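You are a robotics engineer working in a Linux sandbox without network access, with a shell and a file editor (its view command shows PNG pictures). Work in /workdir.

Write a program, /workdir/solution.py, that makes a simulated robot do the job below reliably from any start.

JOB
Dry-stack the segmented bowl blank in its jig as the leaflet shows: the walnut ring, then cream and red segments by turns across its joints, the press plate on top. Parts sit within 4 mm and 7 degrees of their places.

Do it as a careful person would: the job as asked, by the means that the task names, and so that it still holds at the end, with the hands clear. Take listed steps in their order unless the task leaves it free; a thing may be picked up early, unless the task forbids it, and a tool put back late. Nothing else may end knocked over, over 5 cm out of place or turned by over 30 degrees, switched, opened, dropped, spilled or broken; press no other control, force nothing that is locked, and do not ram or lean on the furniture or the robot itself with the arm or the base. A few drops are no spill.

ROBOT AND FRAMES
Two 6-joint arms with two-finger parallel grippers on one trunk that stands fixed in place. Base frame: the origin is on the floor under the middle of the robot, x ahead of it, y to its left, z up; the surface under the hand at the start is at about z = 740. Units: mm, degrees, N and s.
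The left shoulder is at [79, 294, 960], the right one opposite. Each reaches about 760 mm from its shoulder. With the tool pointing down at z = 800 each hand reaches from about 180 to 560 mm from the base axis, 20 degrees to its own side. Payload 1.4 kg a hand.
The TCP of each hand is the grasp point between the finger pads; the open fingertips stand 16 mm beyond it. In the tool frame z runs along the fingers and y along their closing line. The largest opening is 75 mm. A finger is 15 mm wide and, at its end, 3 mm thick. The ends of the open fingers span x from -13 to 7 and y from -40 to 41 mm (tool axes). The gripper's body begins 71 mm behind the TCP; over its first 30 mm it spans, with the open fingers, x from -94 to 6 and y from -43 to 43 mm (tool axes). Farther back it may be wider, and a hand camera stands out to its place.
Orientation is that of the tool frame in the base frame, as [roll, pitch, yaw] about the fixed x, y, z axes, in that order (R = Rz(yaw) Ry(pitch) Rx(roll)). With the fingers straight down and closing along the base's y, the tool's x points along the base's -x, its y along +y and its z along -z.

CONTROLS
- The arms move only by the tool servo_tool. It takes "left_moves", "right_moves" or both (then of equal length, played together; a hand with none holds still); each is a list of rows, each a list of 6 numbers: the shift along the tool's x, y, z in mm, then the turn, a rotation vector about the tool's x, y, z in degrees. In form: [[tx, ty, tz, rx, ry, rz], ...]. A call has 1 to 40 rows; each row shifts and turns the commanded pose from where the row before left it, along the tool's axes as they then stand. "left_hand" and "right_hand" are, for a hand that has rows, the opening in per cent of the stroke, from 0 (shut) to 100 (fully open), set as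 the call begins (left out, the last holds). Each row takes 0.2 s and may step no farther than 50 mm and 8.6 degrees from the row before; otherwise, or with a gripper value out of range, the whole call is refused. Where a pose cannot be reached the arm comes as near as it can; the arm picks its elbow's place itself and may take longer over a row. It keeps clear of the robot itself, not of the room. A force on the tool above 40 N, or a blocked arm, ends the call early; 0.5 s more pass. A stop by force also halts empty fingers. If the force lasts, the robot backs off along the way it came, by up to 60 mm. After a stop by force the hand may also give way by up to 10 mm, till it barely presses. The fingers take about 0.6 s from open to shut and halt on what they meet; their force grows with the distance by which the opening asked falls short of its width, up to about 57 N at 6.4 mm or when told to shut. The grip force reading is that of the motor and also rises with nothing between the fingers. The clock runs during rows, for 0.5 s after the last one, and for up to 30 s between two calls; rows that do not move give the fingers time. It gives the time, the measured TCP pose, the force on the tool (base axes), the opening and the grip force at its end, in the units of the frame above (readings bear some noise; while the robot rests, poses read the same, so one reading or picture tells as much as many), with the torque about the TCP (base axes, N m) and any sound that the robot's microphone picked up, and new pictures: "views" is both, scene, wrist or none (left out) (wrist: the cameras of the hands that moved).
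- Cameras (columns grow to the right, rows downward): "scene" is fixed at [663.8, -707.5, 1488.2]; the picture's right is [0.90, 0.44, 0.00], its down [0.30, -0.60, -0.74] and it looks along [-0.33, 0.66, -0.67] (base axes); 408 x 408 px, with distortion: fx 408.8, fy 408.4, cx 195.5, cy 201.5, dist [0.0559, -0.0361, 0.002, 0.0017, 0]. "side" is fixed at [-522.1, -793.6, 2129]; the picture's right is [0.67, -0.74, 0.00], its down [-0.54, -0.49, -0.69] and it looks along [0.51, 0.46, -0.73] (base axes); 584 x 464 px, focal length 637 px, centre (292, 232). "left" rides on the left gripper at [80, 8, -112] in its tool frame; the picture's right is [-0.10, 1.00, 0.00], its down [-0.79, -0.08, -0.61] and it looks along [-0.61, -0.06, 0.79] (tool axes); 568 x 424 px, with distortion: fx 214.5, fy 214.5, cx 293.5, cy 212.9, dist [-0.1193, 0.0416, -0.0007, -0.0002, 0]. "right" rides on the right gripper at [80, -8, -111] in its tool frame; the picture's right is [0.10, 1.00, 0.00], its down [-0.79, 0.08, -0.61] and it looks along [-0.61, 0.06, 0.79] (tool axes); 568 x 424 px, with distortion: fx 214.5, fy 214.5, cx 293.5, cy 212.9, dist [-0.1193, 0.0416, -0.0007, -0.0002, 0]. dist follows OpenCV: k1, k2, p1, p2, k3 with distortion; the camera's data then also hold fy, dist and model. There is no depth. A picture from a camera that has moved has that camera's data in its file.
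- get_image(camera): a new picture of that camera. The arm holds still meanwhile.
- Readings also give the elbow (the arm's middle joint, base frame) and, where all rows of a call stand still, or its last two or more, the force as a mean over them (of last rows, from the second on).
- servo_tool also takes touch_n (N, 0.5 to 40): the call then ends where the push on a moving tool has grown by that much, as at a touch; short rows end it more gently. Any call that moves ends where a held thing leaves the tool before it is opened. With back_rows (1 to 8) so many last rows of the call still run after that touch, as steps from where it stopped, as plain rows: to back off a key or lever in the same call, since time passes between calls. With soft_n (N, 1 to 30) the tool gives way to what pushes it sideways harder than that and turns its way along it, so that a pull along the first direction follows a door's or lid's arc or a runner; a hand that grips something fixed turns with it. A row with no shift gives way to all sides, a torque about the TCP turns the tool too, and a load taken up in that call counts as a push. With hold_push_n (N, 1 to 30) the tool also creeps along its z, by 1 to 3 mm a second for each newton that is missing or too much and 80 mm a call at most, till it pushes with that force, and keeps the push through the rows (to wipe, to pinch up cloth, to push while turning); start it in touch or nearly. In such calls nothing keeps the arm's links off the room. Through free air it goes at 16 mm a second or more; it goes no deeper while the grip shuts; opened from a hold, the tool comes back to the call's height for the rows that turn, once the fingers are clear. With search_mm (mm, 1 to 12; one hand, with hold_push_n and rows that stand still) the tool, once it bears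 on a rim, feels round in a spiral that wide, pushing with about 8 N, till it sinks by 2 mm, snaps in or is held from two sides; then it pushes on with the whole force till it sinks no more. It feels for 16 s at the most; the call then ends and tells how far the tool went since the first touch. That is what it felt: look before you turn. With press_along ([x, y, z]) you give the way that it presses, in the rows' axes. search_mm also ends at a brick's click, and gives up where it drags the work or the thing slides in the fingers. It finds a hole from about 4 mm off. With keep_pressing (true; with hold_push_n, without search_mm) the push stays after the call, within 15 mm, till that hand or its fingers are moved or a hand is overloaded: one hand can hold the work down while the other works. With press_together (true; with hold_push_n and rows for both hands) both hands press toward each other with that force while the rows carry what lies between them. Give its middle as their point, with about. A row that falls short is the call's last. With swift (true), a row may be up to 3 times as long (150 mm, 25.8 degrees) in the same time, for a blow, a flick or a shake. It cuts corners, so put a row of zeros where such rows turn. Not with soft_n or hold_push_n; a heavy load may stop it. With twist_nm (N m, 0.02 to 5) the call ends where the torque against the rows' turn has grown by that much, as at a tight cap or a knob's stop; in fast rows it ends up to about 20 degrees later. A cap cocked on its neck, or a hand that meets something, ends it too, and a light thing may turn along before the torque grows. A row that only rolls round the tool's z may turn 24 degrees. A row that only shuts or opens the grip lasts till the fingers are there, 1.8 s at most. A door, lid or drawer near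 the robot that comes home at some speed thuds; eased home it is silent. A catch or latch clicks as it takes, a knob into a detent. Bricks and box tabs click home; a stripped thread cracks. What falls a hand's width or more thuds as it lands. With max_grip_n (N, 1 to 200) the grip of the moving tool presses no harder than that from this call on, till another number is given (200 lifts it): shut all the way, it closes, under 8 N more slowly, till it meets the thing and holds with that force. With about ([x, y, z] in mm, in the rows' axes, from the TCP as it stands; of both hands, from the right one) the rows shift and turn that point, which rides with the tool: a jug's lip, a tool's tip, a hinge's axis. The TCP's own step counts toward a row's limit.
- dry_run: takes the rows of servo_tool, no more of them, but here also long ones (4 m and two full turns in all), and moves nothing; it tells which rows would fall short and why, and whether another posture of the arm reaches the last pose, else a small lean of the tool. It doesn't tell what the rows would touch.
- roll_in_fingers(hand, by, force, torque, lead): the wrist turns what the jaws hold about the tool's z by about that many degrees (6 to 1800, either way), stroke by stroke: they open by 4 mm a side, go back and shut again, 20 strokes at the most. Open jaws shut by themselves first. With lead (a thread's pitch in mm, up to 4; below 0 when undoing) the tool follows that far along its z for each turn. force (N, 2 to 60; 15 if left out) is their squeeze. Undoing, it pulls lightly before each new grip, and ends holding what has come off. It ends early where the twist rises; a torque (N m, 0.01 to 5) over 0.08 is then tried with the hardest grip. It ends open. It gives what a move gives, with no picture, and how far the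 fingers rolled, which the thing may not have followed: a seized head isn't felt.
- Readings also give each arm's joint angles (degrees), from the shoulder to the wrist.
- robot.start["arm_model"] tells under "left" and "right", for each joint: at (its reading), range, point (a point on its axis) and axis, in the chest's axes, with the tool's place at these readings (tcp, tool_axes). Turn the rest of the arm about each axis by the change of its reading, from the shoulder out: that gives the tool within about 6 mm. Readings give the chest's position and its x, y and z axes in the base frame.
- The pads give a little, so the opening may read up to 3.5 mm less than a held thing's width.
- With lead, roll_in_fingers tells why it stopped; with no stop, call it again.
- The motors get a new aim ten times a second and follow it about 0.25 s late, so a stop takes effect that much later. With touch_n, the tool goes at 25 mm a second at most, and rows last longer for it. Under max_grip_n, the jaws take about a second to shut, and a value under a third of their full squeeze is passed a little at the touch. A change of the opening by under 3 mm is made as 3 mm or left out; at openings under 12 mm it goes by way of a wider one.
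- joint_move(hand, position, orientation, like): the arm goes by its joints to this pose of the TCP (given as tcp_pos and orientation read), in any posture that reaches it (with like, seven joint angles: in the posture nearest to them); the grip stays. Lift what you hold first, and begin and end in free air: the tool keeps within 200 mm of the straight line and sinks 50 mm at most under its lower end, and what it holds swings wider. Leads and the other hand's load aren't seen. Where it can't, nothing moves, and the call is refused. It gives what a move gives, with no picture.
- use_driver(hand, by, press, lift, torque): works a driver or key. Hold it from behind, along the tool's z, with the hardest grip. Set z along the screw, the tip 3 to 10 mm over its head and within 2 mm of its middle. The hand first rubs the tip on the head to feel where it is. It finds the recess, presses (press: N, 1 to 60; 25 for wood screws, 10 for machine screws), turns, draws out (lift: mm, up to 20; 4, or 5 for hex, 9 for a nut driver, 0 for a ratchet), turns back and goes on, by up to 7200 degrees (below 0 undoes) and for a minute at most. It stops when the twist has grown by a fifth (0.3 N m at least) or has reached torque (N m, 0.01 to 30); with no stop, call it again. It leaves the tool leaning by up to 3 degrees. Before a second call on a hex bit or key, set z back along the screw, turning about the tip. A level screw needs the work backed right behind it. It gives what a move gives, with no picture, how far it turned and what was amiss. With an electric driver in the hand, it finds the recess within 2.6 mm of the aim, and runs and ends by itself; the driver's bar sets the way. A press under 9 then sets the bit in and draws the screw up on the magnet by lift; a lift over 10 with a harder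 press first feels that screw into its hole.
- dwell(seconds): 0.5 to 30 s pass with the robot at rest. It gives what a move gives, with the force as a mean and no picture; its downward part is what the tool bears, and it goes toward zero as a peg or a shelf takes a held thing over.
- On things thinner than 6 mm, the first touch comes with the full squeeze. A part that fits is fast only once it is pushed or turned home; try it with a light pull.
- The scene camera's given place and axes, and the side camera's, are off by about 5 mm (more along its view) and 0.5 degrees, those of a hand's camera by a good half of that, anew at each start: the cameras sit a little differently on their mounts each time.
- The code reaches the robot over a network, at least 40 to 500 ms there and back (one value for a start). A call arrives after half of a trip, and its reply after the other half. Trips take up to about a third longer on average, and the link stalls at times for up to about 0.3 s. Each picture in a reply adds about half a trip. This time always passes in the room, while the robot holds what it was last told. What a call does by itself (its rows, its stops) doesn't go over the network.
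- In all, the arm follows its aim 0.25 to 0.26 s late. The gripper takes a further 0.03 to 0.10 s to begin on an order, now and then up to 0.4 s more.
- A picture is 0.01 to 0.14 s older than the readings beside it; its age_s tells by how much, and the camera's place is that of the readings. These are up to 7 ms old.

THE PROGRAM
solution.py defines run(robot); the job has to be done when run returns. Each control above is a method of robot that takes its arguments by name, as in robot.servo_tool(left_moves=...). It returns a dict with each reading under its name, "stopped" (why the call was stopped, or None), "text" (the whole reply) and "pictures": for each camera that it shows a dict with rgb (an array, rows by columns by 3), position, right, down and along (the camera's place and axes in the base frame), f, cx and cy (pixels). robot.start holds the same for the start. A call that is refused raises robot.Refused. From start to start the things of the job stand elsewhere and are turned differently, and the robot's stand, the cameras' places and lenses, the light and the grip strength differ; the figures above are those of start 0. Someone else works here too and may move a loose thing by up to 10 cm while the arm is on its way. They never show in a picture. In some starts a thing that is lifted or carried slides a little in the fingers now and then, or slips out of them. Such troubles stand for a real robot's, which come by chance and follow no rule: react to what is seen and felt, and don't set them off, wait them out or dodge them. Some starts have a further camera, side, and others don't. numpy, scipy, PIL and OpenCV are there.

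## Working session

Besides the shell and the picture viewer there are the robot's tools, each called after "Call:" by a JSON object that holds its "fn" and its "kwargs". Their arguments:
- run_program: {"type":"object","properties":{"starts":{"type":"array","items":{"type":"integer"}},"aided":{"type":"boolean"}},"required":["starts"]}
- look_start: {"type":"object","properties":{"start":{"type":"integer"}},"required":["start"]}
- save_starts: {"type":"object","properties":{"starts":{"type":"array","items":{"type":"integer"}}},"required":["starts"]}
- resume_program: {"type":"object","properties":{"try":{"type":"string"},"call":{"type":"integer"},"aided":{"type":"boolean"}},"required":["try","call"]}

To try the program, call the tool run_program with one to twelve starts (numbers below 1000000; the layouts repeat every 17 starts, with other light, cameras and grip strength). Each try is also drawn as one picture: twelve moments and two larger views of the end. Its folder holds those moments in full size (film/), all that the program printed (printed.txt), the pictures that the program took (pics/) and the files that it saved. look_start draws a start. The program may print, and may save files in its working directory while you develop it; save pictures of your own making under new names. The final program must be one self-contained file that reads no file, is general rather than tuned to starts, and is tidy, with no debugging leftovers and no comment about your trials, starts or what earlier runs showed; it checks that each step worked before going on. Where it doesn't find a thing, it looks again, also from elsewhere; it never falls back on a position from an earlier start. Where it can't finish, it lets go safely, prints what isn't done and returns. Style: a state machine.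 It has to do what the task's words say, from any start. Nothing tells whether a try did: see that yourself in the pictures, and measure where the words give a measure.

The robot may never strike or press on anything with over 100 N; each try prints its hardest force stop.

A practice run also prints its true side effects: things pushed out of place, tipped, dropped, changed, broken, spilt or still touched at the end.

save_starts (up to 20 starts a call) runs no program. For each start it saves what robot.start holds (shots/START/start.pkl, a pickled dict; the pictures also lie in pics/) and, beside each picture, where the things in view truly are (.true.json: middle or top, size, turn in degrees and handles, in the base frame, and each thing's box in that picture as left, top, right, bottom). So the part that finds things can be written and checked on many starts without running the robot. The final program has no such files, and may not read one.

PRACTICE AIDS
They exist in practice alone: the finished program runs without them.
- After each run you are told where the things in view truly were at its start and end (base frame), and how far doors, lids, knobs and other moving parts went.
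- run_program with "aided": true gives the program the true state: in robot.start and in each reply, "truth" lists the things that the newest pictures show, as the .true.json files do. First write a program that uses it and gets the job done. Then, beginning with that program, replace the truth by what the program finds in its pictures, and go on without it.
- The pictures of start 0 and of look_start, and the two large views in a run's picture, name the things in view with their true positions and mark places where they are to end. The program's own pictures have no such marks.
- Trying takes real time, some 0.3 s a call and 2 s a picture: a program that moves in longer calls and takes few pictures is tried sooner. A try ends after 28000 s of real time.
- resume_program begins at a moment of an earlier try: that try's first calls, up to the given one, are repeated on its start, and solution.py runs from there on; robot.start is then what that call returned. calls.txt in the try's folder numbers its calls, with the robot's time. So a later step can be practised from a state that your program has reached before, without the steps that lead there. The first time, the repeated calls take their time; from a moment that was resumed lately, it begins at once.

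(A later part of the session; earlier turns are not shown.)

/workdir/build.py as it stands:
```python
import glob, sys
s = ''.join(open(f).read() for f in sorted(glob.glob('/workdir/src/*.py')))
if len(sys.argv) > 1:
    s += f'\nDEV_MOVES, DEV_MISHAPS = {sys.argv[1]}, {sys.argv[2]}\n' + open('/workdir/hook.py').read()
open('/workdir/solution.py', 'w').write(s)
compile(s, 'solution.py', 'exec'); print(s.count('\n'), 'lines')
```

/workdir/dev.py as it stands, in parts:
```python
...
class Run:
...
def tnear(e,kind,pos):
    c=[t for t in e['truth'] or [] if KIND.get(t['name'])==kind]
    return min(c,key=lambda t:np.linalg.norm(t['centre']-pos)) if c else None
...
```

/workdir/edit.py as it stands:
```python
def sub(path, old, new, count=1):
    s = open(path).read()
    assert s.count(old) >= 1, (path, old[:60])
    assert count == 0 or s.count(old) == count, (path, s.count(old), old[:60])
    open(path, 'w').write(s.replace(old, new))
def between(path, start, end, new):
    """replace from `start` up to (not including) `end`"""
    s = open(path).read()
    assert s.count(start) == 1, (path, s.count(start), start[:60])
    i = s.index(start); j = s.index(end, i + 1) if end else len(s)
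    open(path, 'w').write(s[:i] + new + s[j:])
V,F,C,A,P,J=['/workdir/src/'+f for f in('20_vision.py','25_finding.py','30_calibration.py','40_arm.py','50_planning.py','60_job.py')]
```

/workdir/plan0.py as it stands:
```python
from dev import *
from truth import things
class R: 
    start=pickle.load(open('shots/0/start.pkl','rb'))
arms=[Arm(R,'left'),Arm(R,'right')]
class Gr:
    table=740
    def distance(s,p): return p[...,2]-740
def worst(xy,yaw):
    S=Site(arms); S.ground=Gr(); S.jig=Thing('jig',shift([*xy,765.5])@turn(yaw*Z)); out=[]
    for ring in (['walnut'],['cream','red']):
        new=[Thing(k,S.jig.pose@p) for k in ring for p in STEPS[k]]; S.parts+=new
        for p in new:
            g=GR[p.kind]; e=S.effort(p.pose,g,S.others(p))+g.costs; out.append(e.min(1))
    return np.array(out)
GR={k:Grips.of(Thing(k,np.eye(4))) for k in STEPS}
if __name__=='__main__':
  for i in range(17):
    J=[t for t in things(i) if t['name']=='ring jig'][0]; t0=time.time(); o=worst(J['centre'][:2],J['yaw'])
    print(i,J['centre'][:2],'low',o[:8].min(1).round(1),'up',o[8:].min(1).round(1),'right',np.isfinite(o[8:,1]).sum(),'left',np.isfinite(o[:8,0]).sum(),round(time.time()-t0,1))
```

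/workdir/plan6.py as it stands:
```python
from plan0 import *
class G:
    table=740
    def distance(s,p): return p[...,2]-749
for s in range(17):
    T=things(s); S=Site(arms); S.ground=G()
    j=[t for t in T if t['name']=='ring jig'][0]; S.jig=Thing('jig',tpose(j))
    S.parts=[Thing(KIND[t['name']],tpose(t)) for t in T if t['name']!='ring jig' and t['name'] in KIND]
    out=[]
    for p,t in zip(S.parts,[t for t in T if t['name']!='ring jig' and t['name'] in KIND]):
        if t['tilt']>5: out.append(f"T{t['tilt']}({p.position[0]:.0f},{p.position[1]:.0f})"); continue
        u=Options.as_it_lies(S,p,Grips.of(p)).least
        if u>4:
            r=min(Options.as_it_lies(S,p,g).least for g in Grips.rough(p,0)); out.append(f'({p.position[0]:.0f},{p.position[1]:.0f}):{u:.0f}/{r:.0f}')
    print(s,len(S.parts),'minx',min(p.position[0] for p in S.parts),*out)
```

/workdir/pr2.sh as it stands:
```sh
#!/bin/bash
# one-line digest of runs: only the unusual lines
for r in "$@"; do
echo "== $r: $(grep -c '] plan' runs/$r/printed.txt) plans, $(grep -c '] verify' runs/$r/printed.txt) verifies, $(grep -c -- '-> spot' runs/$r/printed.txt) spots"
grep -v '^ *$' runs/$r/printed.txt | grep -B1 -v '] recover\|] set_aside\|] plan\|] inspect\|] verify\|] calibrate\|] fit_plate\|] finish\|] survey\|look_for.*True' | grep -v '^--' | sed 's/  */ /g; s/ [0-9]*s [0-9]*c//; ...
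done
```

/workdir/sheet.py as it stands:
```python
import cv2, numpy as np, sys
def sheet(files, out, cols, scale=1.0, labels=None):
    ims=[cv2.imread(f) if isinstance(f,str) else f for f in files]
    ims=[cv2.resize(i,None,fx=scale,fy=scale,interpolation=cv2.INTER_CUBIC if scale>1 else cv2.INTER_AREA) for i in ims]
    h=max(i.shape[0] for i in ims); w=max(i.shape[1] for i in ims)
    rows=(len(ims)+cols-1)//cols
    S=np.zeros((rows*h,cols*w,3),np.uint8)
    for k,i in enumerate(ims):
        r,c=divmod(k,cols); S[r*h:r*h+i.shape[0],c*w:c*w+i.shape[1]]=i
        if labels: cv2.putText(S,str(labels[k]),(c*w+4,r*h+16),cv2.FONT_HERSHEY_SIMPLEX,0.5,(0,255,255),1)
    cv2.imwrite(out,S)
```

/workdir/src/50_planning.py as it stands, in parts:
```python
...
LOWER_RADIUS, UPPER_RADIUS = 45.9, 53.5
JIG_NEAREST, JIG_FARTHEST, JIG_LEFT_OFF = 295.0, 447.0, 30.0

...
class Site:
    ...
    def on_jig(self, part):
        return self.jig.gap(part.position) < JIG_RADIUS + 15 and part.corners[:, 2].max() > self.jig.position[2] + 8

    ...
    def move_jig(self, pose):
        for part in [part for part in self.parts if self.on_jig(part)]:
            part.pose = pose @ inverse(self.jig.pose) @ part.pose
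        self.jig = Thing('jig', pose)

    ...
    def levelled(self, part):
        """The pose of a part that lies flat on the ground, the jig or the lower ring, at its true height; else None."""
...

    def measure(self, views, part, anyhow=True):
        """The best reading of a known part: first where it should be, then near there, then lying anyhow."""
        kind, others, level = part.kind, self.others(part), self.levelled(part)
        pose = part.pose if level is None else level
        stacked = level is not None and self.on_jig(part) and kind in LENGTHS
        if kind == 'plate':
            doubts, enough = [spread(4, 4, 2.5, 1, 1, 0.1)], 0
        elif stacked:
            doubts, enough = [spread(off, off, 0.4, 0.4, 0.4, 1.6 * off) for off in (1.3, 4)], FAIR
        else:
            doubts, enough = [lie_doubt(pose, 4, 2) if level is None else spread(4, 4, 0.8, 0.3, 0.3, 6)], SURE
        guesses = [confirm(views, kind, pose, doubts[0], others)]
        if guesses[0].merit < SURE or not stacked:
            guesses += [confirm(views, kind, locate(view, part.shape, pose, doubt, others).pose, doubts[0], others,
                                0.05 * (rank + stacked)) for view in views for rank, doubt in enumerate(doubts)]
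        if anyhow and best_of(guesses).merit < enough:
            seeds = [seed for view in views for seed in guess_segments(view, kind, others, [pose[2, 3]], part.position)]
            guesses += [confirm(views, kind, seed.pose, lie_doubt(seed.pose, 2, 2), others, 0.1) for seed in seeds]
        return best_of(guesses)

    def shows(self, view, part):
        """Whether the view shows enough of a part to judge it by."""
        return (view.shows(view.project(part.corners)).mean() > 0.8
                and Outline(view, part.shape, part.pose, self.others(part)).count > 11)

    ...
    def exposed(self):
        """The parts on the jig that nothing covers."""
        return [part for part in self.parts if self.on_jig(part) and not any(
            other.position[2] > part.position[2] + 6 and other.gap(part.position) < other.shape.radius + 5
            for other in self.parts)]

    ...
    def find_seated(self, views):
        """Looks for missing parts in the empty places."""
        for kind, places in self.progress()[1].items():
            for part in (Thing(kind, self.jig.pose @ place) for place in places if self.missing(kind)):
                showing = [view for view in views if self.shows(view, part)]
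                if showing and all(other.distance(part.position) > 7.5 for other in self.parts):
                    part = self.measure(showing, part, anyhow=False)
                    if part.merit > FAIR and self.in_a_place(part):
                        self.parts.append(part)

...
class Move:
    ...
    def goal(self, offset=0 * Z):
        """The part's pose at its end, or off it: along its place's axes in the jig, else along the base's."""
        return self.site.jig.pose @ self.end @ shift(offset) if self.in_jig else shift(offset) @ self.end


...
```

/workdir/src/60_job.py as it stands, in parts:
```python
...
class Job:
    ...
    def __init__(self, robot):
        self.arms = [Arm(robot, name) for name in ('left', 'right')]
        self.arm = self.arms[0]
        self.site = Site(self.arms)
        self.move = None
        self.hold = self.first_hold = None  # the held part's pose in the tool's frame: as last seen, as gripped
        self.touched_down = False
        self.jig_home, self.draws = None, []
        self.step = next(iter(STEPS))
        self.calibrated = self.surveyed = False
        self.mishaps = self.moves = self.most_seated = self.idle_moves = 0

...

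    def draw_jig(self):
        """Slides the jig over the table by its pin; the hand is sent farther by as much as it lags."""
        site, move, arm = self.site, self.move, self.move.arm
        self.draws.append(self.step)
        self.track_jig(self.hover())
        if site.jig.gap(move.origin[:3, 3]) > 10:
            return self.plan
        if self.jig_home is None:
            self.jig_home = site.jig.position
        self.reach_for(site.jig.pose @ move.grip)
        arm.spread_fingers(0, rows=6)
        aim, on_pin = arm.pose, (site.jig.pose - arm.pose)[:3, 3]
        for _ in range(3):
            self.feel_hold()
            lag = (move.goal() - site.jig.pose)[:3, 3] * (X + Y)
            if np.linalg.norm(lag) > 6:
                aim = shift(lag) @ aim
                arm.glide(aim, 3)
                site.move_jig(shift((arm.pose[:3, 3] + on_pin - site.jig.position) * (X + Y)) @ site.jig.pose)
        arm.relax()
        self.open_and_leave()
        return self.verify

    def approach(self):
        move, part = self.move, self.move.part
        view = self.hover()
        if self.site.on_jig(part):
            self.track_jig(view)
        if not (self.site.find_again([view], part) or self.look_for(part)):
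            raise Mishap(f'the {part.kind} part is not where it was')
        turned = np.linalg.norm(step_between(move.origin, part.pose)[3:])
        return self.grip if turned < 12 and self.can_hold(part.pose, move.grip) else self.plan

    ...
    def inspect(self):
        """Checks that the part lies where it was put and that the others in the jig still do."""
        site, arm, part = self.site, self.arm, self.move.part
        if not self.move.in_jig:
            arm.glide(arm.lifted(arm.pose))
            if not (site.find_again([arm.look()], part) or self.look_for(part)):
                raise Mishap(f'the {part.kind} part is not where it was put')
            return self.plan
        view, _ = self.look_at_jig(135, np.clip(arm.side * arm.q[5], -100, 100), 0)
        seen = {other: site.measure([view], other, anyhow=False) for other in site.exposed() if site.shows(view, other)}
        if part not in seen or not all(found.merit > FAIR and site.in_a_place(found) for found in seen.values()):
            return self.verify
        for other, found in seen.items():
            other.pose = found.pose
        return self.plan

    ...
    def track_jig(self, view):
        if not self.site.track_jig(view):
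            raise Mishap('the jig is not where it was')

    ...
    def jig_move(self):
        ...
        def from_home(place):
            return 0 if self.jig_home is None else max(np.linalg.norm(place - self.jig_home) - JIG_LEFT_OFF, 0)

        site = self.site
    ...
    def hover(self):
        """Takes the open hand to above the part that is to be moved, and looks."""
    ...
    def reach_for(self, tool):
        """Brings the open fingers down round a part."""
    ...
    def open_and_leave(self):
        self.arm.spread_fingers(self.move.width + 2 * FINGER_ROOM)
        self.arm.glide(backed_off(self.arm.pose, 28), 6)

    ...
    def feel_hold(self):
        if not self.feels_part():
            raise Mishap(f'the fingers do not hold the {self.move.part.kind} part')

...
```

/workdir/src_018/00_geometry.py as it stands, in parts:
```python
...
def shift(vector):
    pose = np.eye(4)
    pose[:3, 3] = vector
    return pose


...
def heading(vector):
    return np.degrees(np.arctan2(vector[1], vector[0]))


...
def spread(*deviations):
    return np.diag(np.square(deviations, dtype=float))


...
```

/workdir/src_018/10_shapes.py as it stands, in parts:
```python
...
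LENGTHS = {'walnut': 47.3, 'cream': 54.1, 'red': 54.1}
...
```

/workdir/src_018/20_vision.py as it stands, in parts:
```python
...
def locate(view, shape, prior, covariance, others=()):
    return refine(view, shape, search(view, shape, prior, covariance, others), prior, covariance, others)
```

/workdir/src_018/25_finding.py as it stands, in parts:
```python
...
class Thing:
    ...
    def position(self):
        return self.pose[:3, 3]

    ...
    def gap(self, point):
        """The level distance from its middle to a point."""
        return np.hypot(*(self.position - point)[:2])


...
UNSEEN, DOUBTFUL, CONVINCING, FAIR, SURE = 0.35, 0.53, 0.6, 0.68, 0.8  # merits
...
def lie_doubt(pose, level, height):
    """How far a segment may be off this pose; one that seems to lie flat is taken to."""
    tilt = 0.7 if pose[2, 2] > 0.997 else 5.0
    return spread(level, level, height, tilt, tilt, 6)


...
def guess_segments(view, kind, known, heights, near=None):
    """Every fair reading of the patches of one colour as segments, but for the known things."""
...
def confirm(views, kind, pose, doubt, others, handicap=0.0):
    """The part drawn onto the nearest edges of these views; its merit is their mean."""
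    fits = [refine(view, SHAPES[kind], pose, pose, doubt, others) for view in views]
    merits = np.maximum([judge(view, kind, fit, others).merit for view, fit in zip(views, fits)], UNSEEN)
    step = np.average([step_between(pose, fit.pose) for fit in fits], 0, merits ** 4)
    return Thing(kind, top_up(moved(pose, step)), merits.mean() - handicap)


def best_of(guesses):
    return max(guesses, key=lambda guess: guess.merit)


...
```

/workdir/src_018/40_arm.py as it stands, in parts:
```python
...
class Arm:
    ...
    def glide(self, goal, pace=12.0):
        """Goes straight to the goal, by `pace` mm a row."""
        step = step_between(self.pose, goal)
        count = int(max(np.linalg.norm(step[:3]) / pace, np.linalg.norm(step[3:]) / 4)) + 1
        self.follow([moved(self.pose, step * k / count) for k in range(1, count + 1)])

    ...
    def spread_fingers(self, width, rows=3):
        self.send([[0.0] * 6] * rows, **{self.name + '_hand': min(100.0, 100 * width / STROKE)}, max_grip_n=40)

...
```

Call:
{"fn": "run_program", "kwargs": {"starts": [13], "aided": true}}

```text
start 13: the program ran to its end; ended at 277 s after 117 calls; force stops 0; side effects: none; picture: runs/019_start13/film.png
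truly, at the start (base frame, mm): ring jig middle [504.0, 32.0, 779.0], turned -78.0 degrees; walnut segment middle [347.0, 233.0, 758.0], turned -48.0 degrees; walnut segment middle [377.0, 375.0, 758.0], turned -96.0 degrees; walnut segment middle [374.0, 440.0, 758.0], turned -95.0 degrees; walnut segment middle [415.0, 229.0, 758.0], turned 36.0 degrees; walnut segment middle [422.0, 343.0, 758.0], turned -94.0 degrees; walnut segment middle [435.0, 423.0, 758.0], turned 83.0 degrees; walnut segment middle [475.0, 245.0, 758.0], turned -93.0 degrees; walnut segment middle [547.0, 212.0, 758.0], turned -69.0 degrees; maple segment middle [369.0, -232.0, 758.0], turned -63.0 degrees; padauk segment middle [354.0, -309.0, 758.0], turned 158.0 degrees; maple segment middle [459.0, -206.0, 758.0], turned -84.0 degrees; padauk segment middle [469.0, -279.0, 758.0], turned -131.0 degrees; maple segment middle [523.0, -206.0, 758.0], turned -96.0 degrees; padauk segment middle [465.0, -413.0, 749.0], turned -68.0 degrees; maple segment middle [587.0, -206.0, 758.0], turned -95.0 degrees
truly, at the end (base frame, mm): ring jig middle [448.0, 76.0, 779.0], turned -78.0 degrees; walnut segment middle [409.0, 102.0, 775.0], turned -123.0 degrees; walnut segment middle [377.0, 375.0, 758.0], turned -96.0 degrees; walnut segment middle [374.0, 440.0, 758.0], turned -95.0 degrees; walnut segment middle [415.0, 229.0, 758.0], turned 36.0 degrees; walnut segment middle [422.0, 343.0, 758.0], turned -94.0 degrees; walnut segment middle [435.0, 423.0, 758.0], turned 83.0 degrees; walnut segment middle [475.0, 245.0, 758.0], turned -93.0 degrees; walnut segment middle [547.0, 212.0, 758.0], turned -69.0 degrees; maple segment middle [369.0, -232.0, 758.0], turned -63.0 degrees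; padauk segment middle [354.0, -309.0, 758.0], turned 158.0 degrees; maple segment middle [459.0, -206.0, 758.0], turned -84.0 degrees; padauk segment middle [469.0, -279.0, 758.0], turned -131.0 degrees; maple segment middle [523.0, -206.0, 758.0], turned -96.0 degrees; padauk segment middle [465.0, -413.0, 749.0], turned -68.0 degrees; maple segment middle [587.0, -206.0, 758.0], turned -95.0 degrees
```

```bash
cd /workdir && cat > grp0.py <<'E'
from dev import *
# failed grips: where the part truly was at the hover picture and at the next picture
for name in sys.argv[1:]:
    R=Run(name); S=[e for e in R.log if e['type']=='state']
    for k,e in enumerate(S[:-1]):
        if e['name'] in('grip','approach') and S[k+1]['name']=='recover':
            B=S[k-1]['after']
            if B['part'] is None: continue
            kind,pose=B['parts'][B['part']]; V=[v for v in R.views if S[k-2]['n']<v['n']<=e['n']]; W=[v for v in R.views if v['n']>e['n']][:14]
            if not V or kind=='plate': print(name,e['name'],e['n'],kind); continue
            t=tnear(V[-1],kind,pose[:3,3]); after=[tnear(w,kind,pose[:3,3]) for w in W]; after=[a for a in after if a]
            a=min(after,key=lambda a:np.linalg.norm(a['centre']-pose[:3,3])) if after else None
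            c=[c for c in R.log if c['type']=='call' and c['n']==e['n']]
            print(name,e['name'],e['n'],kind,'believed',pose[:3,3].round(),round(heading(pose[:3,0])),'true',t and (t['centre'],t['yaw'],t['tilt']),'after',a and (a['centre'],a['yaw'],a['tilt']),c and (c[0]['r']['left_gripper_width'],c[0]['r']['right_gripper_width']))
E
python grp0.py $(ls runs | grep '^01[78]')
```

```text
017_start9 grip 235 walnut believed [291. 358. 756.] 86 true ([290.0, 358.0, 758.0], -94.0, 0) after ([321.0, 410.0, 758.0], -96.0, 0) (0.0, 0.0)
018_start27 grip 652 cream believed [ 472. -206.  758.] 84 true ([473.0, -206.0, 758.0], -96.0, 0) after ([399.0, -209.0, 758.0], -97.0, 0) (75.2, 0.0)
018_start3 grip 259 walnut believed [235. 452. 755.] -114 true ([236.0, 452.0, 758.0], 67.0, 0) after ([273.0, 380.0, 758.0], 65.0, 0) (0.0, 0.0)
018_start33 grip 658 cream believed [ 593. -152.  760.] -89 true ([589.0, -152.0, 758.0], 91.0, 0) after ([589.0, -152.0, 758.0], 91.0, 0) (74.8, 40.1)
018_start6 grip 62 walnut believed [274. 351. 757.] 81 true ([276.0, 350.0, 758.0], -99.0, 0) after ([280.0, 394.0, 758.0], -70.0, 0) (0.0, 0.0)
```

```bash
cd /workdir && python - <<'E'
from edit import *
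sub(P,"JIG_NEAREST, JIG_FARTHEST, JIG_LEFT_OFF = 295.0, 447.0, 30.0","JIG_NEAREST, JIG_FARTHEST, JIG_LEFT_OFF, JIG_LIFT = 295.0, 440.0, 30.0, 15.0")
between(P,"    def measure(self, views, part, anyhow=True):","    def shows(self, view, part):",'''    def measure_near(self, views, part, others):
        """The best reading of a part about where it should be."""
        kind, level = part.kind, self.levelled(part)
        pose = part.pose if level is None else level
        stacked = level is not None and self.on_jig(part) and kind in LENGTHS
        if kind == 'plate':
            doubts = [spread(4, 4, 2.5, 1, 1, 0.1)]
        elif stacked:
            doubts = [spread(off, off, 0.4, 0.4, 0.4, 1.6 * off) for off in (1.3, 4)]
        else:
            doubts = [lie_doubt(pose, 4, 2) if level is None else spread(4, 4, 0.8, 0.3, 0.3, 6)]
        guesses = [confirm(views, kind, pose, doubts[0], others)]
        if guesses[0].merit < SURE or not stacked:
            guesses += [confirm(views, kind, locate(view, part.shape, pose, doubt, others).pose, doubts[0], others,
                                0.05 * (rank + stacked)) for view in views for rank, doubt in enumerate(doubts)]
        return best_of(guesses)

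    def measure(self, views, part):
        """The best reading of a known part: about where it should be, or else near there and lying anyhow."""
        others = self.others(part)
        found = self.measure_near(views, part, others)
        if part.kind == 'plate' or found.merit > (FAIR if self.on_jig(part) else SURE):
            return found
        guesses = [confirm(views, part.kind, seed.pose, lie_doubt(seed.pose, 2, 2), others) for view in views
                   for seed in guess_segments(view, part.kind, others, [part.position[2]], part.position)]
        if guesses:
            guess = self.measure_near(views, best_of(guesses), others)
            guess.merit -= 0.1
            return best_of([found, guess])
        return found

''')
sub(P,"part = self.measure(showing, part, anyhow=False)","part = self.measure_near(showing, part, self.others(part))")
sub(J,'''        seen = {other: site.measure([view], other, anyhow=False) for other in site.exposed() if site.shows(view, other)}
''','''        seen = {other: site.measure_near([view], other, site.others(other))
                for other in site.exposed() if site.shows(view, other)}
''')
between(J,"    def draw_jig(self):","    def approach(self):",'''    def draw_jig(self):
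        """Slides the jig over the table by its pin, bearing most of its weight; the hand is sent on by what it lags."""
        site, move, arm = self.site, self.move, self.move.arm
        self.draws.append(self.step)
        self.track_jig(self.hover())
        if site.jig.gap(move.origin[:3, 3]) > 10:
            return self.plan
        self.reach_for(site.jig.pose @ move.grip)
        arm.spread_fingers(0, rows=6)
        self.feel_hold()
        on_pin, aim = (site.jig.pose - arm.pose)[:3, 3], shift(JIG_LIFT * Z) @ arm.pose
        arm.glide(aim, 3)
        for _ in range(3):
            lag = (move.goal() - site.jig.pose)[:3, 3] * (X + Y)
            if np.linalg.norm(lag) > 6:
                aim = shift(lag) @ aim
                arm.glide(aim, 3)
                self.feel_hold()
                gained = (arm.pose[:3, 3] + on_pin - site.jig.position) * (X + Y)
                site.move_jig(shift(gained) @ site.jig.pose)
                self.jig_drawn += gained
        arm.glide(shift((site.jig.position - on_pin - arm.pose[:3, 3]) * Z) @ arm.pose, 3)
        self.open_and_leave()
        return self.verify

''')
sub(J,"self.jig_home, self.draws = None, []","self.jig_drawn, self.draws = np.zeros(3), []")
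sub(J,'''            return 0 if self.jig_home is None else max(np.linalg.norm(place - self.jig_home) - JIG_LEFT_OFF, 0)
''','''            return max(np.linalg.norm(place - site.jig.position + self.jig_drawn) - JIG_LEFT_OFF, 0)
''')
E
grep -n "anyhow\|jig_home" src/*.py hook.py; python build.py 45 8; python plan6.py; cat ver0.py | head -30
```

```text
src/50_planning.py:187:        """The best reading of a known part: about where it should be, or else near there and lying anyhow."""
2111 lines
0 15 minx 311.0
1 15 minx 210.0 T90(210,308)
2 15 minx 262.0 T18(429,-257)
3 15 minx 203.0
4 15 minx 224.0 T20(224,-112) T20(259,-292)
5 15 minx 302.0
6 15 minx 216.0
7 15 minx 278.0 T22(300,-226)
8 15 minx 302.0
9 15 minx 184.0 (198,-111):inf/1 T22(184,-198)
10 15 minx 299.0 T25(299,167) T19(317,-384)
11 15 minx 262.0 T28(332,593) T90(262,-105)
12 15 minx 220.0
13 15 minx 347.0
14 15 minx 280.0 T20(289,-351)
15 15 minx 183.0 (189,325):6/3 (198,-107):6/0 (183,-205):inf/3
16 15 minx 361.0 T22(580,-355) (589,-152):12/2
from dev import *
# replay a verify: merit of each shown part against the truth
def replay(R,n,draw=False):
    st=next(e for e in R.log if e['type']=='state' and e['name']=='verify' and e['n']==n)
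    E=[e for e in R.views if e['state']=='verify' and e['n']<=n][-3:]
    S=site_of(E[0]['before']); V=[R.view(e) for e in E]; F=[S.track_jig(v) for v in V]
    if not all(F): print('jig lost'); return []
    for v,f in zip(V,F): v.correct(S.jig.pose@inverse(f.pose))
    J=tnear(E[0],'jig',S.jig.position); ims=[]; out=[]
    Jt=tpose(J); Jt=Jt@turn(45*round(step_between(Jt,S.jig.pose)[5]/45)*Z)
    for p in sorted(S.parts,key=lambda p:-p.position[2]):
        vs=[v for v in V if S.shows(v,p)]
        if not vs: continue
        f=S.measure(vs,p); rel=inverse(S.jig.pose)@f.pose; t=tnear(E[0],p.kind,(Jt@rel)[:3,3])
        err=(inverse(Jt)@tpose(t))[:2,3]-rel[:2,3] if t else np.zeros(2)
        each=[confirm([v],p.kind,f.pose,spread(1,1,.4,.4,.4,2),S.others(p)).merit for v in vs]
        out.append((p.kind,f.merit,np.hypot(*err)))
        if draw: print(p.kind,rel[:3,3].round(1),'merit %.2f'%f.merit,np.round(each,2),[Outline(v,p.shape,f.pose,S.others(p)).count for v in vs],'err',err.round(1))
        if f.merit>DOUBTFUL: p.pose=f.pose
    if draw:
        for v in V: ims.append(overlay(v,[(p.shape,p.pose,(0,255,0),S.others(p)) for p in S.parts if S.shows(v,p)],4,(v.project(S.jig.position[None]+9*Z)[0],65),0.7))
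    return ims if draw else out
if __name__=='__main__':
    rows=[np.hstack(replay(Run(a.split(':')[0]),int(a.split(':')[1]),True)) for a in sys.argv[1:]]
    cv2.imwrite('v/show.png',np.vstack(rows))
```

Call:
{"fn": "run_program", "kwargs": {"starts": [30,16,27,14,33,17,4,11], "aided": true}}

```text
start 30: the program ran to its end; ended at 3212 s after 1505 calls; force stops 0; side effects: none; picture: runs/020_start30/film.png
truly, at the start (base frame, mm): ring jig middle [504.0, 32.0, 779.0], turned -78.0 degrees; walnut segment middle [347.0, 233.0, 758.0], turned -48.0 degrees; walnut segment middle [377.0, 375.0, 758.0], turned -96.0 degrees; walnut segment middle [374.0, 440.0, 758.0], turned -95.0 degrees; walnut segment middle [415.0, 229.0, 758.0], turned 36.0 degrees; walnut segment middle [422.0, 343.0, 758.0], turned -94.0 degrees; walnut segment middle [435.0, 423.0, 758.0], turned 83.0 degrees; walnut segment middle [475.0, 245.0, 758.0], turned -93.0 degrees; walnut segment middle [547.0, 212.0, 758.0], turned -69.0 degrees; maple segment middle [369.0, -232.0, 758.0], turned -63.0 degrees; padauk segment middle [354.0, -309.0, 758.0], turned 158.0 degrees; maple segment middle [459.0, -206.0, 758.0], turned -84.0 degrees; padauk segment middle [469.0, -279.0, 758.0], turned -131.0 degrees; maple segment middle [523.0, -206.0, 758.0], turned -96.0 degrees; padauk segment middle [465.0, -413.0, 749.0], turned -68.0 degrees; maple segment middle [587.0, -206.0, 758.0], turned -95.0 degrees
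truly, at the end (base frame, mm): ring jig middle [474.0, 50.0, 779.0], turned -76.0 degrees; walnut segment middle [449.0, 11.0, 775.0], turned -31.0 degrees; walnut segment middle [462.0, 95.0, 775.0], turned -166.0 degrees; walnut segment middle [519.0, 60.0, 775.0], turned 103.0 degrees; walnut segment middle [435.0, 73.0, 775.0], turned -121.0 degrees; walnut segment middle [429.0, 39.0, 775.0], turned -76.0 degrees; walnut segment middle [512.0, 26.0, 775.0], turned 58.0 degrees; walnut segment middle [497.0, 89.0, 775.0], turned 149.0 degrees; walnut segment middle [484.0, 5.0, 775.0], turned 14.0 degrees; maple segment middle [505.0, 7.0, 793.0], turned -144.0 degrees; padauk segment middle [481.0, 104.0, 793.0], turned 172.0 degrees; maple segment middle [430.0, 19.0, 793.0], turned -55.0 degrees; padauk segment middle [527.0, 44.0, 793.0], turned 81.0 degrees; maple segment middle [441.0, 93.0, 793.0], turned -143.0 degrees; padauk segment middle [421.0, 58.0, 793.0], turned -100.0 degrees; maple segment middle [517.0, 82.0, 793.0], turned 127.0 degrees

start 16: the program ran to its end; ended at 2925 s after 1498 calls; force stops 0; side effects: none; picture: runs/020_start16/film.png
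truly, at the start (base frame, mm): ring jig middle [480.0, 22.0, 779.0], turned -90.0 degrees; walnut segment middle [369.0, 217.0, 758.0], turned -90.0 degrees; walnut segment middle [371.0, 307.0, 758.0], turned -96.0 degrees; walnut segment middle [361.0, 430.0, 758.0], turned 149.0 degrees; walnut segment middle [437.0, 195.0, 758.0], turned 66.0 degrees; walnut segment middle [431.0, 306.0, 758.0], turned -88.0 degrees; walnut segment middle [432.0, 396.0, 758.0], turned -94.0 degrees; walnut segment middle [494.0, 215.0, 758.0], turned -87.0 degrees; walnut segment middle [589.0, 184.0, 758.0], turned 13.0 degrees; maple segment middle [398.0, -217.0, 758.0], turned 22.0 degrees; padauk segment middle [395.0, -318.0, 758.0], turned 110.0 degrees; maple segment middle [456.0, -188.0, 758.0], turned -80.0 degrees; padauk segment middle [479.0, -306.0, 758.0], turned -81.0 degrees; maple segment middle [520.0, -183.0, 758.0], turned -92.0 degrees; padauk segment middle [580.0, -355.0, 753.0], turned -172.0 degrees; maple segment middle [589.0, -152.0, 758.0], turned 91.0 degrees
truly, at the end (base frame, mm): ring jig middle [431.0, 68.0, 779.0], turned -67.0 degrees; walnut segment middle [472.0, 49.0, 775.0], turned 67.0 degrees; walnut segment middle [413.0, 25.0, 775.0], turned -22.0 degrees; walnut segment middle [389.0, 84.0, 775.0], turned -113.0 degrees; walnut segment middle [472.0, 84.0, 775.0], turned 111.0 degrees; walnut segment middle [388.0, 49.0, 775.0], turned -68.0 degrees; walnut segment middle [447.0, 111.0, 775.0], turned 158.0 degrees; walnut segment middle [412.0, 109.0, 775.0], turned -157.0 degrees; walnut segment middle [447.0, 25.0, 775.0], turned 23.0 degrees; maple segment middle [416.0, -61.0, 749.0], turned -150.0 degrees; padauk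 segment middle [428.0, 14.0, 793.0], turned -3.0 degrees; maple segment middle [396.0, 107.0, 793.0], turned -139.0 degrees; padauk segment middle [323.0, -105.0, 749.0], turned 120.0 degrees; maple segment middle [470.0, 105.0, 793.0], turned 133.0 degrees; padauk segment middle [493.0, -50.0, 749.0], turned -150.0 degrees; maple segment middle [391.0, 30.0, 793.0], turned -48.0 degrees

start 27: the program ran to its end; ended at 2410 s after 1015 calls; force stops 0; side effects: none; picture: runs/020_start27/film.png
truly, at the start (base frame, mm): ring jig middle [452.0, 3.0, 779.0], turned 104.0 degrees; walnut segment middle [299.0, 167.0, 754.0], turned -162.0 degrees; walnut segment middle [352.0, 300.0, 758.0], turned 55.0 degrees; walnut segment middle [312.0, 404.0, 758.0], turned -83.0 degrees; walnut segment middle [388.0, 230.0, 758.0], turned -89.0 degrees; walnut segment middle [402.0, 334.0, 758.0], turned -78.0 degrees; walnut segment middle [375.0, 461.0, 758.0], turned 157.0 degrees; walnut segment middle [452.0, 236.0, 758.0], turned -81.0 degrees; walnut segment middle [557.0, 215.0, 758.0], turned -105.0 degrees; maple segment middle [325.0, -221.0, 758.0], turned -156.0 degrees; padauk segment middle [317.0, -384.0, 753.0], turned 171.0 degrees; maple segment middle [409.0, -206.0, 758.0], turned -84.0 degrees; padauk segment middle [409.0, -310.0, 758.0], turned -90.0 degrees; maple segment middle [473.0, -206.0, 758.0], turned -96.0 degrees; padauk segment middle [441.0, -412.0, 749.0], turned 74.0 degrees; maple segment middle [554.0, -246.0, 758.0], turned -69.0 degrees
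truly, at the end (base frame, mm): ring jig middle [428.0, 17.0, 779.0], turned 112.0 degrees; walnut segment middle [446.0, -24.0, 775.0], turned 22.0 degrees; walnut segment middle [409.0, -24.0, 775.0], turned -25.0 degrees; walnut segment middle [386.0, 2.0, 775.0], turned -69.0 degrees; walnut segment middle [412.0, 61.0, 775.0], turned -159.0 degrees; walnut segment middle [447.0, 60.0, 775.0], turned 156.0 degrees; walnut segment middle [387.0, 37.0, 775.0], turned -114.0 degrees; walnut segment middle [471.0, 0.0, 775.0], turned 67.0 degrees; maple segment middle [390.0, 55.0, 793.0], turned -135.0 degrees; padauk segment middle [374.0, 19.0, 793.0], turned -90.0 degrees; maple segment middle [466.0, -20.0, 793.0], turned 45.0 degrees; padauk segment middle [431.0, 71.0, 793.0], turned 180.0 degrees; maple segment middle [468.0, 56.0, 793.0], turned 134.0 degrees; padauk segment middle [428.0, -35.0, 793.0], turned 0.0 degrees; maple segment middle [391.0, -20.0, 793.0], turned -45.0 degrees; padauk segment middle [481.0, 17.0, 793.0], turned 89.0 degrees

start 14: the program ran to its end; ended at 1572 s after 890 calls; force stops 0; side effects: none; picture: runs/020_start14/film.png
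truly, at the start (base frame, mm): ring jig middle [450.0, 73.0, 779.0], turned -74.0 degrees; walnut segment middle [312.0, 297.0, 758.0], turned -180.0 degrees; walnut segment middle [330.0, 344.0, 758.0], turned 176.0 degrees; walnut segment middle [329.0, 419.0, 758.0], turned -112.0 degrees; walnut segment middle [364.0, 226.0, 758.0], turned 173.0 degrees; walnut segment middle [398.0, 354.0, 758.0], turned -85.0 degrees; walnut segment middle [395.0, 444.0, 758.0], turned -91.0 degrees; walnut segment middle [467.0, 267.0, 758.0], turned -84.0 degrees; walnut segment middle [531.0, 269.0, 758.0], turned -90.0 degrees; maple segment middle [280.0, -188.0, 758.0], turned 95.0 degrees; padauk segment middle [289.0, -351.0, 755.0], turned -152.0 degrees; maple segment middle [397.0, -149.0, 758.0], turned -94.0 degrees; padauk segment middle [403.0, -333.0, 758.0], turned 166.0 degrees; maple segment middle [456.0, -170.0, 758.0], turned -93.0 degrees; padauk segment middle [461.0, -274.0, 758.0], turned -86.0 degrees; maple segment middle [520.0, -167.0, 758.0], turned -92.0 degrees
truly, at the end (base frame, mm): ring jig middle [445.0, 85.0, 779.0], turned -70.0 degrees; walnut segment middle [429.0, 128.0, 775.0], turned -161.0 degrees; walnut segment middle [403.0, 105.0, 775.0], turned -115.0 degrees; walnut segment middle [466.0, 126.0, 775.0], turned 154.0 degrees; walnut segment middle [489.0, 100.0, 775.0], turned 110.0 degrees; walnut segment middle [402.0, 70.0, 775.0], turned -70.0 degrees; walnut segment middle [425.0, 43.0, 775.0], turned -25.0 degrees; walnut segment middle [488.0, 65.0, 775.0], turned 65.0 degrees; walnut segment middle [462.0, 41.0, 775.0], turned 20.0 degrees; maple segment middle [485.0, 122.0, 793.0], turned 132.0 degrees;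 padauk segment middle [499.0, 83.0, 793.0], turned 88.0 degrees; maple segment middle [409.0, 123.0, 793.0], turned -136.0 degrees; padauk segment middle [448.0, 139.0, 793.0], turned 179.0 degrees; maple segment middle [482.0, 46.0, 793.0], turned 42.0 degrees; padauk segment middle [443.0, 31.0, 793.0], turned -1.0 degrees; maple segment middle [406.0, 48.0, 793.0], turned -46.0 degrees

start 33: the program ran to its end; ended at 1805 s after 961 calls; force stops 0; side effects: none; picture: runs/020_start33/film.png
truly, at the start (base frame, mm): ring jig middle [480.0, 22.0, 779.0], turned -90.0 degrees; walnut segment middle [369.0, 217.0, 758.0], turned -90.0 degrees; walnut segment middle [371.0, 307.0, 758.0], turned -96.0 degrees; walnut segment middle [361.0, 430.0, 758.0], turned 149.0 degrees; walnut segment middle [437.0, 195.0, 758.0], turned 66.0 degrees; walnut segment middle [431.0, 306.0, 758.0], turned -88.0 degrees; walnut segment middle [432.0, 396.0, 758.0], turned -94.0 degrees; walnut segment middle [494.0, 215.0, 758.0], turned -87.0 degrees; walnut segment middle [589.0, 184.0, 758.0], turned 13.0 degrees; maple segment middle [398.0, -217.0, 758.0], turned 22.0 degrees; padauk segment middle [395.0, -318.0, 758.0], turned 110.0 degrees; maple segment middle [456.0, -188.0, 758.0], turned -80.0 degrees; padauk segment middle [479.0, -306.0, 758.0], turned -81.0 degrees; maple segment middle [520.0, -183.0, 758.0], turned -92.0 degrees; padauk segment middle [580.0, -355.0, 753.0], turned -172.0 degrees; maple segment middle [589.0, -152.0, 758.0], turned 91.0 degrees
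truly, at the end (base frame, mm): ring jig middle [413.0, -39.0, 779.0], turned -83.0 degrees; walnut segment middle [408.0, 7.0, 775.0], turned -173.0 degrees; walnut segment middle [368.0, -44.0, 775.0], turned -83.0 degrees; walnut segment middle [442.0, -2.0, 775.0], turned 142.0 degrees; walnut segment middle [377.0, -10.0, 775.0], turned -128.0 degrees; walnut segment middle [385.0, -74.0, 775.0], turned -39.0 degrees; walnut segment middle [459.0, -32.0, 775.0], turned 98.0 degrees; walnut segment middle [418.0, -85.0, 775.0], turned 6.0 degrees; walnut segment middle [450.0, -67.0, 775.0], turned 52.0 degrees; maple segment middle [369.0, -66.0, 793.0], turned -60.0 degrees; padauk segment middle [400.0, -91.0, 793.0], turned -16.0 degrees; maple segment middle [387.0, 9.0, 793.0], turned -150.0 degrees; padauk segment middle [362.0, -23.0, 793.0], turned -105.0 degrees; maple segment middle [442.0, -86.0, 793.0], turned 29.0 degrees; padauk segment middle [428.0, 14.0, 793.0], turned 165.0 degrees; maple segment middle [459.0, -12.0, 793.0], turned 120.0 degrees

start 17: the program ran to its end; ended at 1701 s after 918 calls; force stops 0; side effects: none; picture: runs/020_start17/film.png
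truly, at the start (base frame, mm): ring jig middle [455.0, 64.0, 779.0], turned -30.0 degrees; walnut segment middle [319.0, 264.0, 758.0], turned 85.0 degrees; walnut segment middle [331.0, 390.0, 758.0], turned -93.0 degrees; walnut segment middle [320.0, 512.0, 758.0], turned -50.0 degrees; walnut segment middle [394.0, 302.0, 758.0], turned -92.0 degrees; walnut segment middle [370.0, 385.0, 758.0], turned -89.0 degrees; walnut segment middle [383.0, 509.0, 758.0], turned 55.0 degrees; walnut segment middle [444.0, 302.0, 758.0], turned 85.0 degrees; walnut segment middle [517.0, 281.0, 758.0], turned -143.0 degrees; maple segment middle [315.0, -212.0, 758.0], turned 33.0 degrees; padauk segment middle [311.0, -303.0, 758.0], turned -121.0 degrees; maple segment middle [406.0, -183.0, 758.0], turned 166.0 degrees; padauk segment middle [391.0, -356.0, 749.0], turned -89.0 degrees; maple segment middle [473.0, -156.0, 758.0], turned -96.0 degrees; padauk segment middle [473.0, -260.0, 758.0], turned -89.0 degrees; maple segment middle [537.0, -156.0, 758.0], turned -95.0 degrees
truly, at the end (base frame, mm): ring jig middle [436.0, 74.0, 779.0], turned -29.0 degrees; walnut segment middle [476.0, 51.0, 775.0], turned 61.0 degrees; walnut segment middle [397.0, 96.0, 775.0], turned -119.0 degrees; walnut segment middle [424.0, 118.0, 775.0], turned -163.0 degrees; walnut segment middle [392.0, 62.0, 775.0], turned -74.0 degrees; walnut segment middle [413.0, 34.0, 775.0], turned -29.0 degrees; walnut segment middle [448.0, 30.0, 775.0], turned 15.0 degrees; walnut segment middle [459.0, 115.0, 775.0], turned 151.0 degrees; walnut segment middle [481.0, 87.0, 775.0], turned 106.0 degrees; maple segment middle [471.0, 33.0, 793.0], turned 38.0 degrees; padauk segment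 middle [490.0, 69.0, 793.0], turned 84.0 degrees; maple segment middle [478.0, 109.0, 793.0], turned 128.0 degrees; padauk segment middle [431.0, 21.0, 793.0], turned -7.0 degrees; maple segment middle [402.0, 117.0, 793.0], turned -140.0 degrees; padauk segment middle [383.0, 79.0, 793.0], turned -97.0 degrees; maple segment middle [395.0, 41.0, 793.0], turned -52.0 degrees

start 4: the program ran to its end; ended at 1774 s after 915 calls; force stops 0; side effects: none; picture: runs/020_start4/film.png
truly, at the start (base frame, mm): ring jig middle [398.0, 107.0, 779.0], turned 135.0 degrees; walnut segment middle [274.0, 305.0, 758.0], turned -90.0 degrees; walnut segment middle [276.0, 395.0, 758.0], turned -96.0 degrees; walnut segment middle [273.0, 499.0, 758.0], turned -174.0 degrees; walnut segment middle [334.0, 304.0, 758.0], turned -95.0 degrees; walnut segment middle [336.0, 394.0, 758.0], turned -88.0 degrees; walnut segment middle [353.0, 473.0, 758.0], turned -37.0 degrees; walnut segment middle [414.0, 291.0, 758.0], turned -68.0 degrees; walnut segment middle [489.0, 280.0, 758.0], turned -142.0 degrees; maple segment middle [224.0, -112.0, 756.0], turned -109.0 degrees; padauk segment middle [259.0, -292.0, 755.0], turned 120.0 degrees; maple segment middle [340.0, -68.0, 758.0], turned -9.0 degrees; padauk segment middle [340.0, -151.0, 758.0], turned 78.0 degrees; maple segment middle [409.0, -104.0, 758.0], turned -90.0 degrees; padauk segment middle [412.0, -173.0, 758.0], turned 171.0 degrees; maple segment middle [472.0, -98.0, 758.0], turned -89.0 degrees
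truly, at the end (base frame, mm): ring jig middle [398.0, 107.0, 779.0], turned 135.0 degrees; walnut segment middle [366.0, 139.0, 775.0], turned -135.0 degrees; walnut segment middle [399.0, 153.0, 775.0], turned -180.0 degrees; walnut segment middle [431.0, 74.0, 775.0], turned 45.0 degrees; walnut segment middle [352.0, 107.0, 775.0], turned -91.0 degrees; walnut segment middle [365.0, 75.0, 775.0], turned -46.0 degrees; walnut segment middle [398.0, 60.0, 775.0], turned -1.0 degrees; walnut segment middle [431.0, 140.0, 775.0], turned 135.0 degrees; maple segment middle [449.0, 128.0, 793.0], turned 113.0 degrees; padauk segment middle [378.0, 58.0, 793.0], turned -23.0 degrees; maple segment middle [420.0, 57.0, 793.0], turned 22.0 degrees; padauk segment middle [349.0, 128.0, 793.0], turned -113.0 degrees; maple segment middle [378.0, 158.0, 793.0], turned -158.0 degrees; padauk segment middle [419.0, 156.0, 793.0], turned 157.0 degrees; maple segment middle [349.0, 87.0, 793.0], turned -68.0 degrees; padauk segment middle [448.0, 86.0, 793.0], turned 68.0 degrees

start 11: the program ran to its end; ended at 1953 s after 995 calls; force stops 0; side effects: none; picture: runs/020_start11/film.png
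truly, at the start (base frame, mm): ring jig middle [408.0, 129.0, 779.0], turned 95.0 degrees; walnut segment middle [308.0, 330.0, 758.0], turned 85.0 degrees; walnut segment middle [331.0, 442.0, 758.0], turned -97.0 degrees; walnut segment middle [332.0, 593.0, 756.0], turned -49.0 degrees; walnut segment middle [387.0, 350.0, 758.0], turned -96.0 degrees; walnut segment middle [391.0, 440.0, 758.0], turned -89.0 degrees; walnut segment middle [395.0, 530.0, 758.0], turned -95.0 degrees; walnut segment middle [444.0, 357.0, 758.0], turned 39.0 degrees; walnut segment middle [517.0, 344.0, 758.0], turned -94.0 degrees; maple segment middle [330.0, -48.0, 758.0], turned -84.0 degrees; padauk segment middle [262.0, -105.0, 753.0], turned -78.0 degrees; maple segment middle [394.0, -47.0, 758.0], turned -83.0 degrees; padauk segment middle [394.0, -134.0, 758.0], turned -27.0 degrees; maple segment middle [458.0, -45.0, 758.0], turned -95.0 degrees; padauk segment middle [462.0, -198.0, 758.0], turned 165.0 degrees; maple segment middle [527.0, -69.0, 758.0], turned 152.0 degrees
truly, at the end (base frame, mm): ring jig middle [408.0, 129.0, 779.0], turned 95.0 degrees; walnut segment middle [404.0, 175.0, 775.0], turned -175.0 degrees; walnut segment middle [444.0, 99.0, 775.0], turned 50.0 degrees; walnut segment middle [455.0, 133.0, 775.0], turned 95.0 degrees; walnut segment middle [373.0, 159.0, 775.0], turned -130.0 degrees; walnut segment middle [413.0, 82.0, 775.0], turned 5.0 degrees; walnut segment middle [437.0, 164.0, 775.0], turned 140.0 degrees; walnut segment middle [380.0, 96.0, 775.0], turned -40.0 degrees; walnut segment middle [363.0, 126.0, 775.0], turned -85.0 degrees; maple segment middle [434.0, 80.0, 793.0], turned 28.0 degrees; padauk segment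 middle [461.0, 112.0, 793.0], turned -107.0 degrees; maple segment middle [362.0, 104.0, 793.0], turned -62.0 degrees; padauk segment middle [357.0, 144.0, 793.0], turned -107.0 degrees; maple segment middle [383.0, 177.0, 793.0], turned -152.0 degrees; padauk segment middle [393.0, 78.0, 793.0], turned -18.0 degrees; maple segment middle [457.0, 154.0, 793.0], turned 118.0 degrees
```

```bash
cd /workdir; N=40 ./pr2.sh 020_start16; ./pr2.sh 020_start30 020_start27 020_start14 020_start33 020_start17 020_start4 020_start11
```

```text
== 020_start16: 50 plans, 16 verifies, 26 spots
[54] plan jig [482.5 19.3 765.1] tilt 0 left cost 0.8 lean 0 -> spot [428.8 64.3 765.1]
[68] draw_jig [482.5 19.3] -> [428.8 64.3] at [427.9 65.2 764.9]
[505] plan cream [589.4 -150.5 757.4] tilt 0 right cost 6.8 lean 20 -> spot [346. -35. 748.4]
grip: the fingers do not hold the cream part
[840] plan jig [429.7 65.4 765.8] tilt 0 left cost 0.5 lean 0 -> spot [460.3 39.7 765.8]
[855] draw_jig [429.7 65.4] -> [460.3 39.7] at [457.8 41.7 765.4]
[863] plan jig [454.9 44.5 765.6] tilt 0 left cost 0.4 lean 0 -> spot [428.9 59.5 765.6]
[876] draw_jig [454.9 44.5] -> [428.9 59.5] at [425.9 62. 765.2]
[1332] plan jig [428.2 59.5 765.3] tilt 0 left cost 0.5 lean 0 -> spot [455. 37. 765.3]
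[1352] draw_jig [428.2 59.5] -> [455. 37.] at [457.4 35.1 764.9]
[1360] plan jig [454. 39.3 765.2] tilt 0 left cost 0.5 lean 0 -> spot [431.5 66.1 765.2]
[1373] draw_jig [454. 39.3] -> [431.5 66.1] at [430.1 69.9 765.2]
 [1497] look_for cream [472.3 105. 791.7] True
not done: 2 x cream not in place
not done: 4 x red not in place
not done: 1 x plate not in place
== 020_start30: 43 plans, 17 verifies, 14 spots
[53] plan jig [504.7 30.5 765.8] tilt 0 left cost 1.2 lean 10 -> spot [435.4 70.5 765.8]
[70] draw_jig [504.7 30.5] -> [435.4 70.5] at [434. 71.4 766.6]
[362] plan cream [586.7 -206.8 758.5] tilt 0 right cost 3.6 lean 20 -> jig [-49.4 -20.5 27. ]
grip: the fingers do not hold the cream part
[1034] plan red [320. -52.6 748.8] tilt 0 left cost 1.4 lean 0 -> jig [49.4 -20.5 27. ]
fit_segment: the part is blocked on its way
[1446] plan jig [436.2 71.3 766.1] tilt 0 left cost 0.7 lean 10 -> spot [479.5 46.3 766.1]
[1460] draw_jig [436.2 71.3] -> [479.5 46.3] at [477.3 47. 766.2]
[1504] verify None worst [2.2 1. 0.4 2.1]
The blank is stacked and the press plate is on.
== 020_start27: 25 plans, 13 verifies, 5 spots
[53] plan jig [453.3 1.1 764.5] tilt 0 left cost 0.7 lean 0 -> spot [411.2 36.5 764.5]
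[69] draw_jig [453.3 1.1] -> [411.2 36.5] at [410.1 39.1 764.6]
[112] plan walnut [453.9 236.2 757.2] tilt 0 left cost 1.3 lean 0 -> jig [0. 45.9 9. ]
grip: the fingers do not hold the walnut part
[792] plan red [317.6 -53.2 747.6] tilt 0 left cost 2.1 lean 10 -> jig [49.4 -20.5 27. ]
fit_segment: the part is blocked on its way
[960] plan jig [412.2 38.5 764.9] tilt 0 left cost 0.5 lean 0 -> spot [427.2 12.5 764.9]
[975] draw_jig [412.2 38.5] -> [427.2 12.5] at [428. 12.2 764.6]
[1014] verify None worst [2.3 0.7 0.4 1. ]
The blank is stacked and the press plate is on.
== 020_start14: 24 plans, 8 verifies, 5 spots
[54] plan jig [450.2 71.5 766.5] tilt 0 left cost 0.5 lean 0 -> spot [442.7 84.5 766.5]
[67] draw_jig [450.2 71.5] -> [442.7 84.5] at [443.7 85.5 765.8]
[889] verify None worst [1.7 0.8 0.3 1.4]
The blank is stacked and the press plate is on.
== 020_start33: 25 plans, 12 verifies, 6 spots
[54] plan jig [480.7 20.6 766.8] tilt 0 left cost 0.8 lean 0 -> spot [424.4 53.1 766.8]
[58] draw_jig [480.7 20.6] -> [424.4 53.1] at [447.1 -27.7 766.8]
[58] plan jig [447.1 -27.7 766.8] tilt 0 right cost 0.5 lean 0 -> spot [414.2 -39.7 766.8]
[74] draw_jig [447.1 -27.7] -> [414.2 -39.7] at [411.3 -40.7 766.6]
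[960] verify None worst [2.3 0.7 0.5 0.6]
The blank is stacked and the press plate is on.
== 020_start17: 24 plans, 7 verifies, 5 spots
[53] plan jig [455.5 64. 765.3] tilt 0 left cost 0.5 lean 0 -> spot [438.2 74. 765.3]
[70] draw_jig [455.5 64. ] -> [438.2 74. ] at [434.7 76.2 765.3]
[521] plan cream [315.8 -210.8 757.9] tilt 0 right cost 4.2 lean 10 -> jig [20.5 -49.4 27. ]
fit_segment: the part is blocked on its way
[917] verify None worst [1.8 1. 0.5 1.5]
The blank is stacked and the press plate is on.
== 020_start4: 26 plans, 7 verifies, 6 spots
[53] plan walnut [414.4 293. 758.4] tilt 0 left cost 1.2 lean 0 -> jig [-32.5 32.5 9. ]
grip: the fingers do not hold the walnut part
[399] plan cream [470.8 -96.6 758.4] tilt 0 right cost 1.8 lean 0 -> jig [-49.4 -20.5 27. ]
fit_segment: the part is blocked on its way
[914] verify None worst [1.7 0.6 0.3 1.2]
The blank is stacked and the press plate is on.
== 020_start11: 27 plans, 8 verifies, 6 spots
[994] verify None worst [2. 0.7 0.2 1.4]
The blank is stacked and the press plate is on.
```

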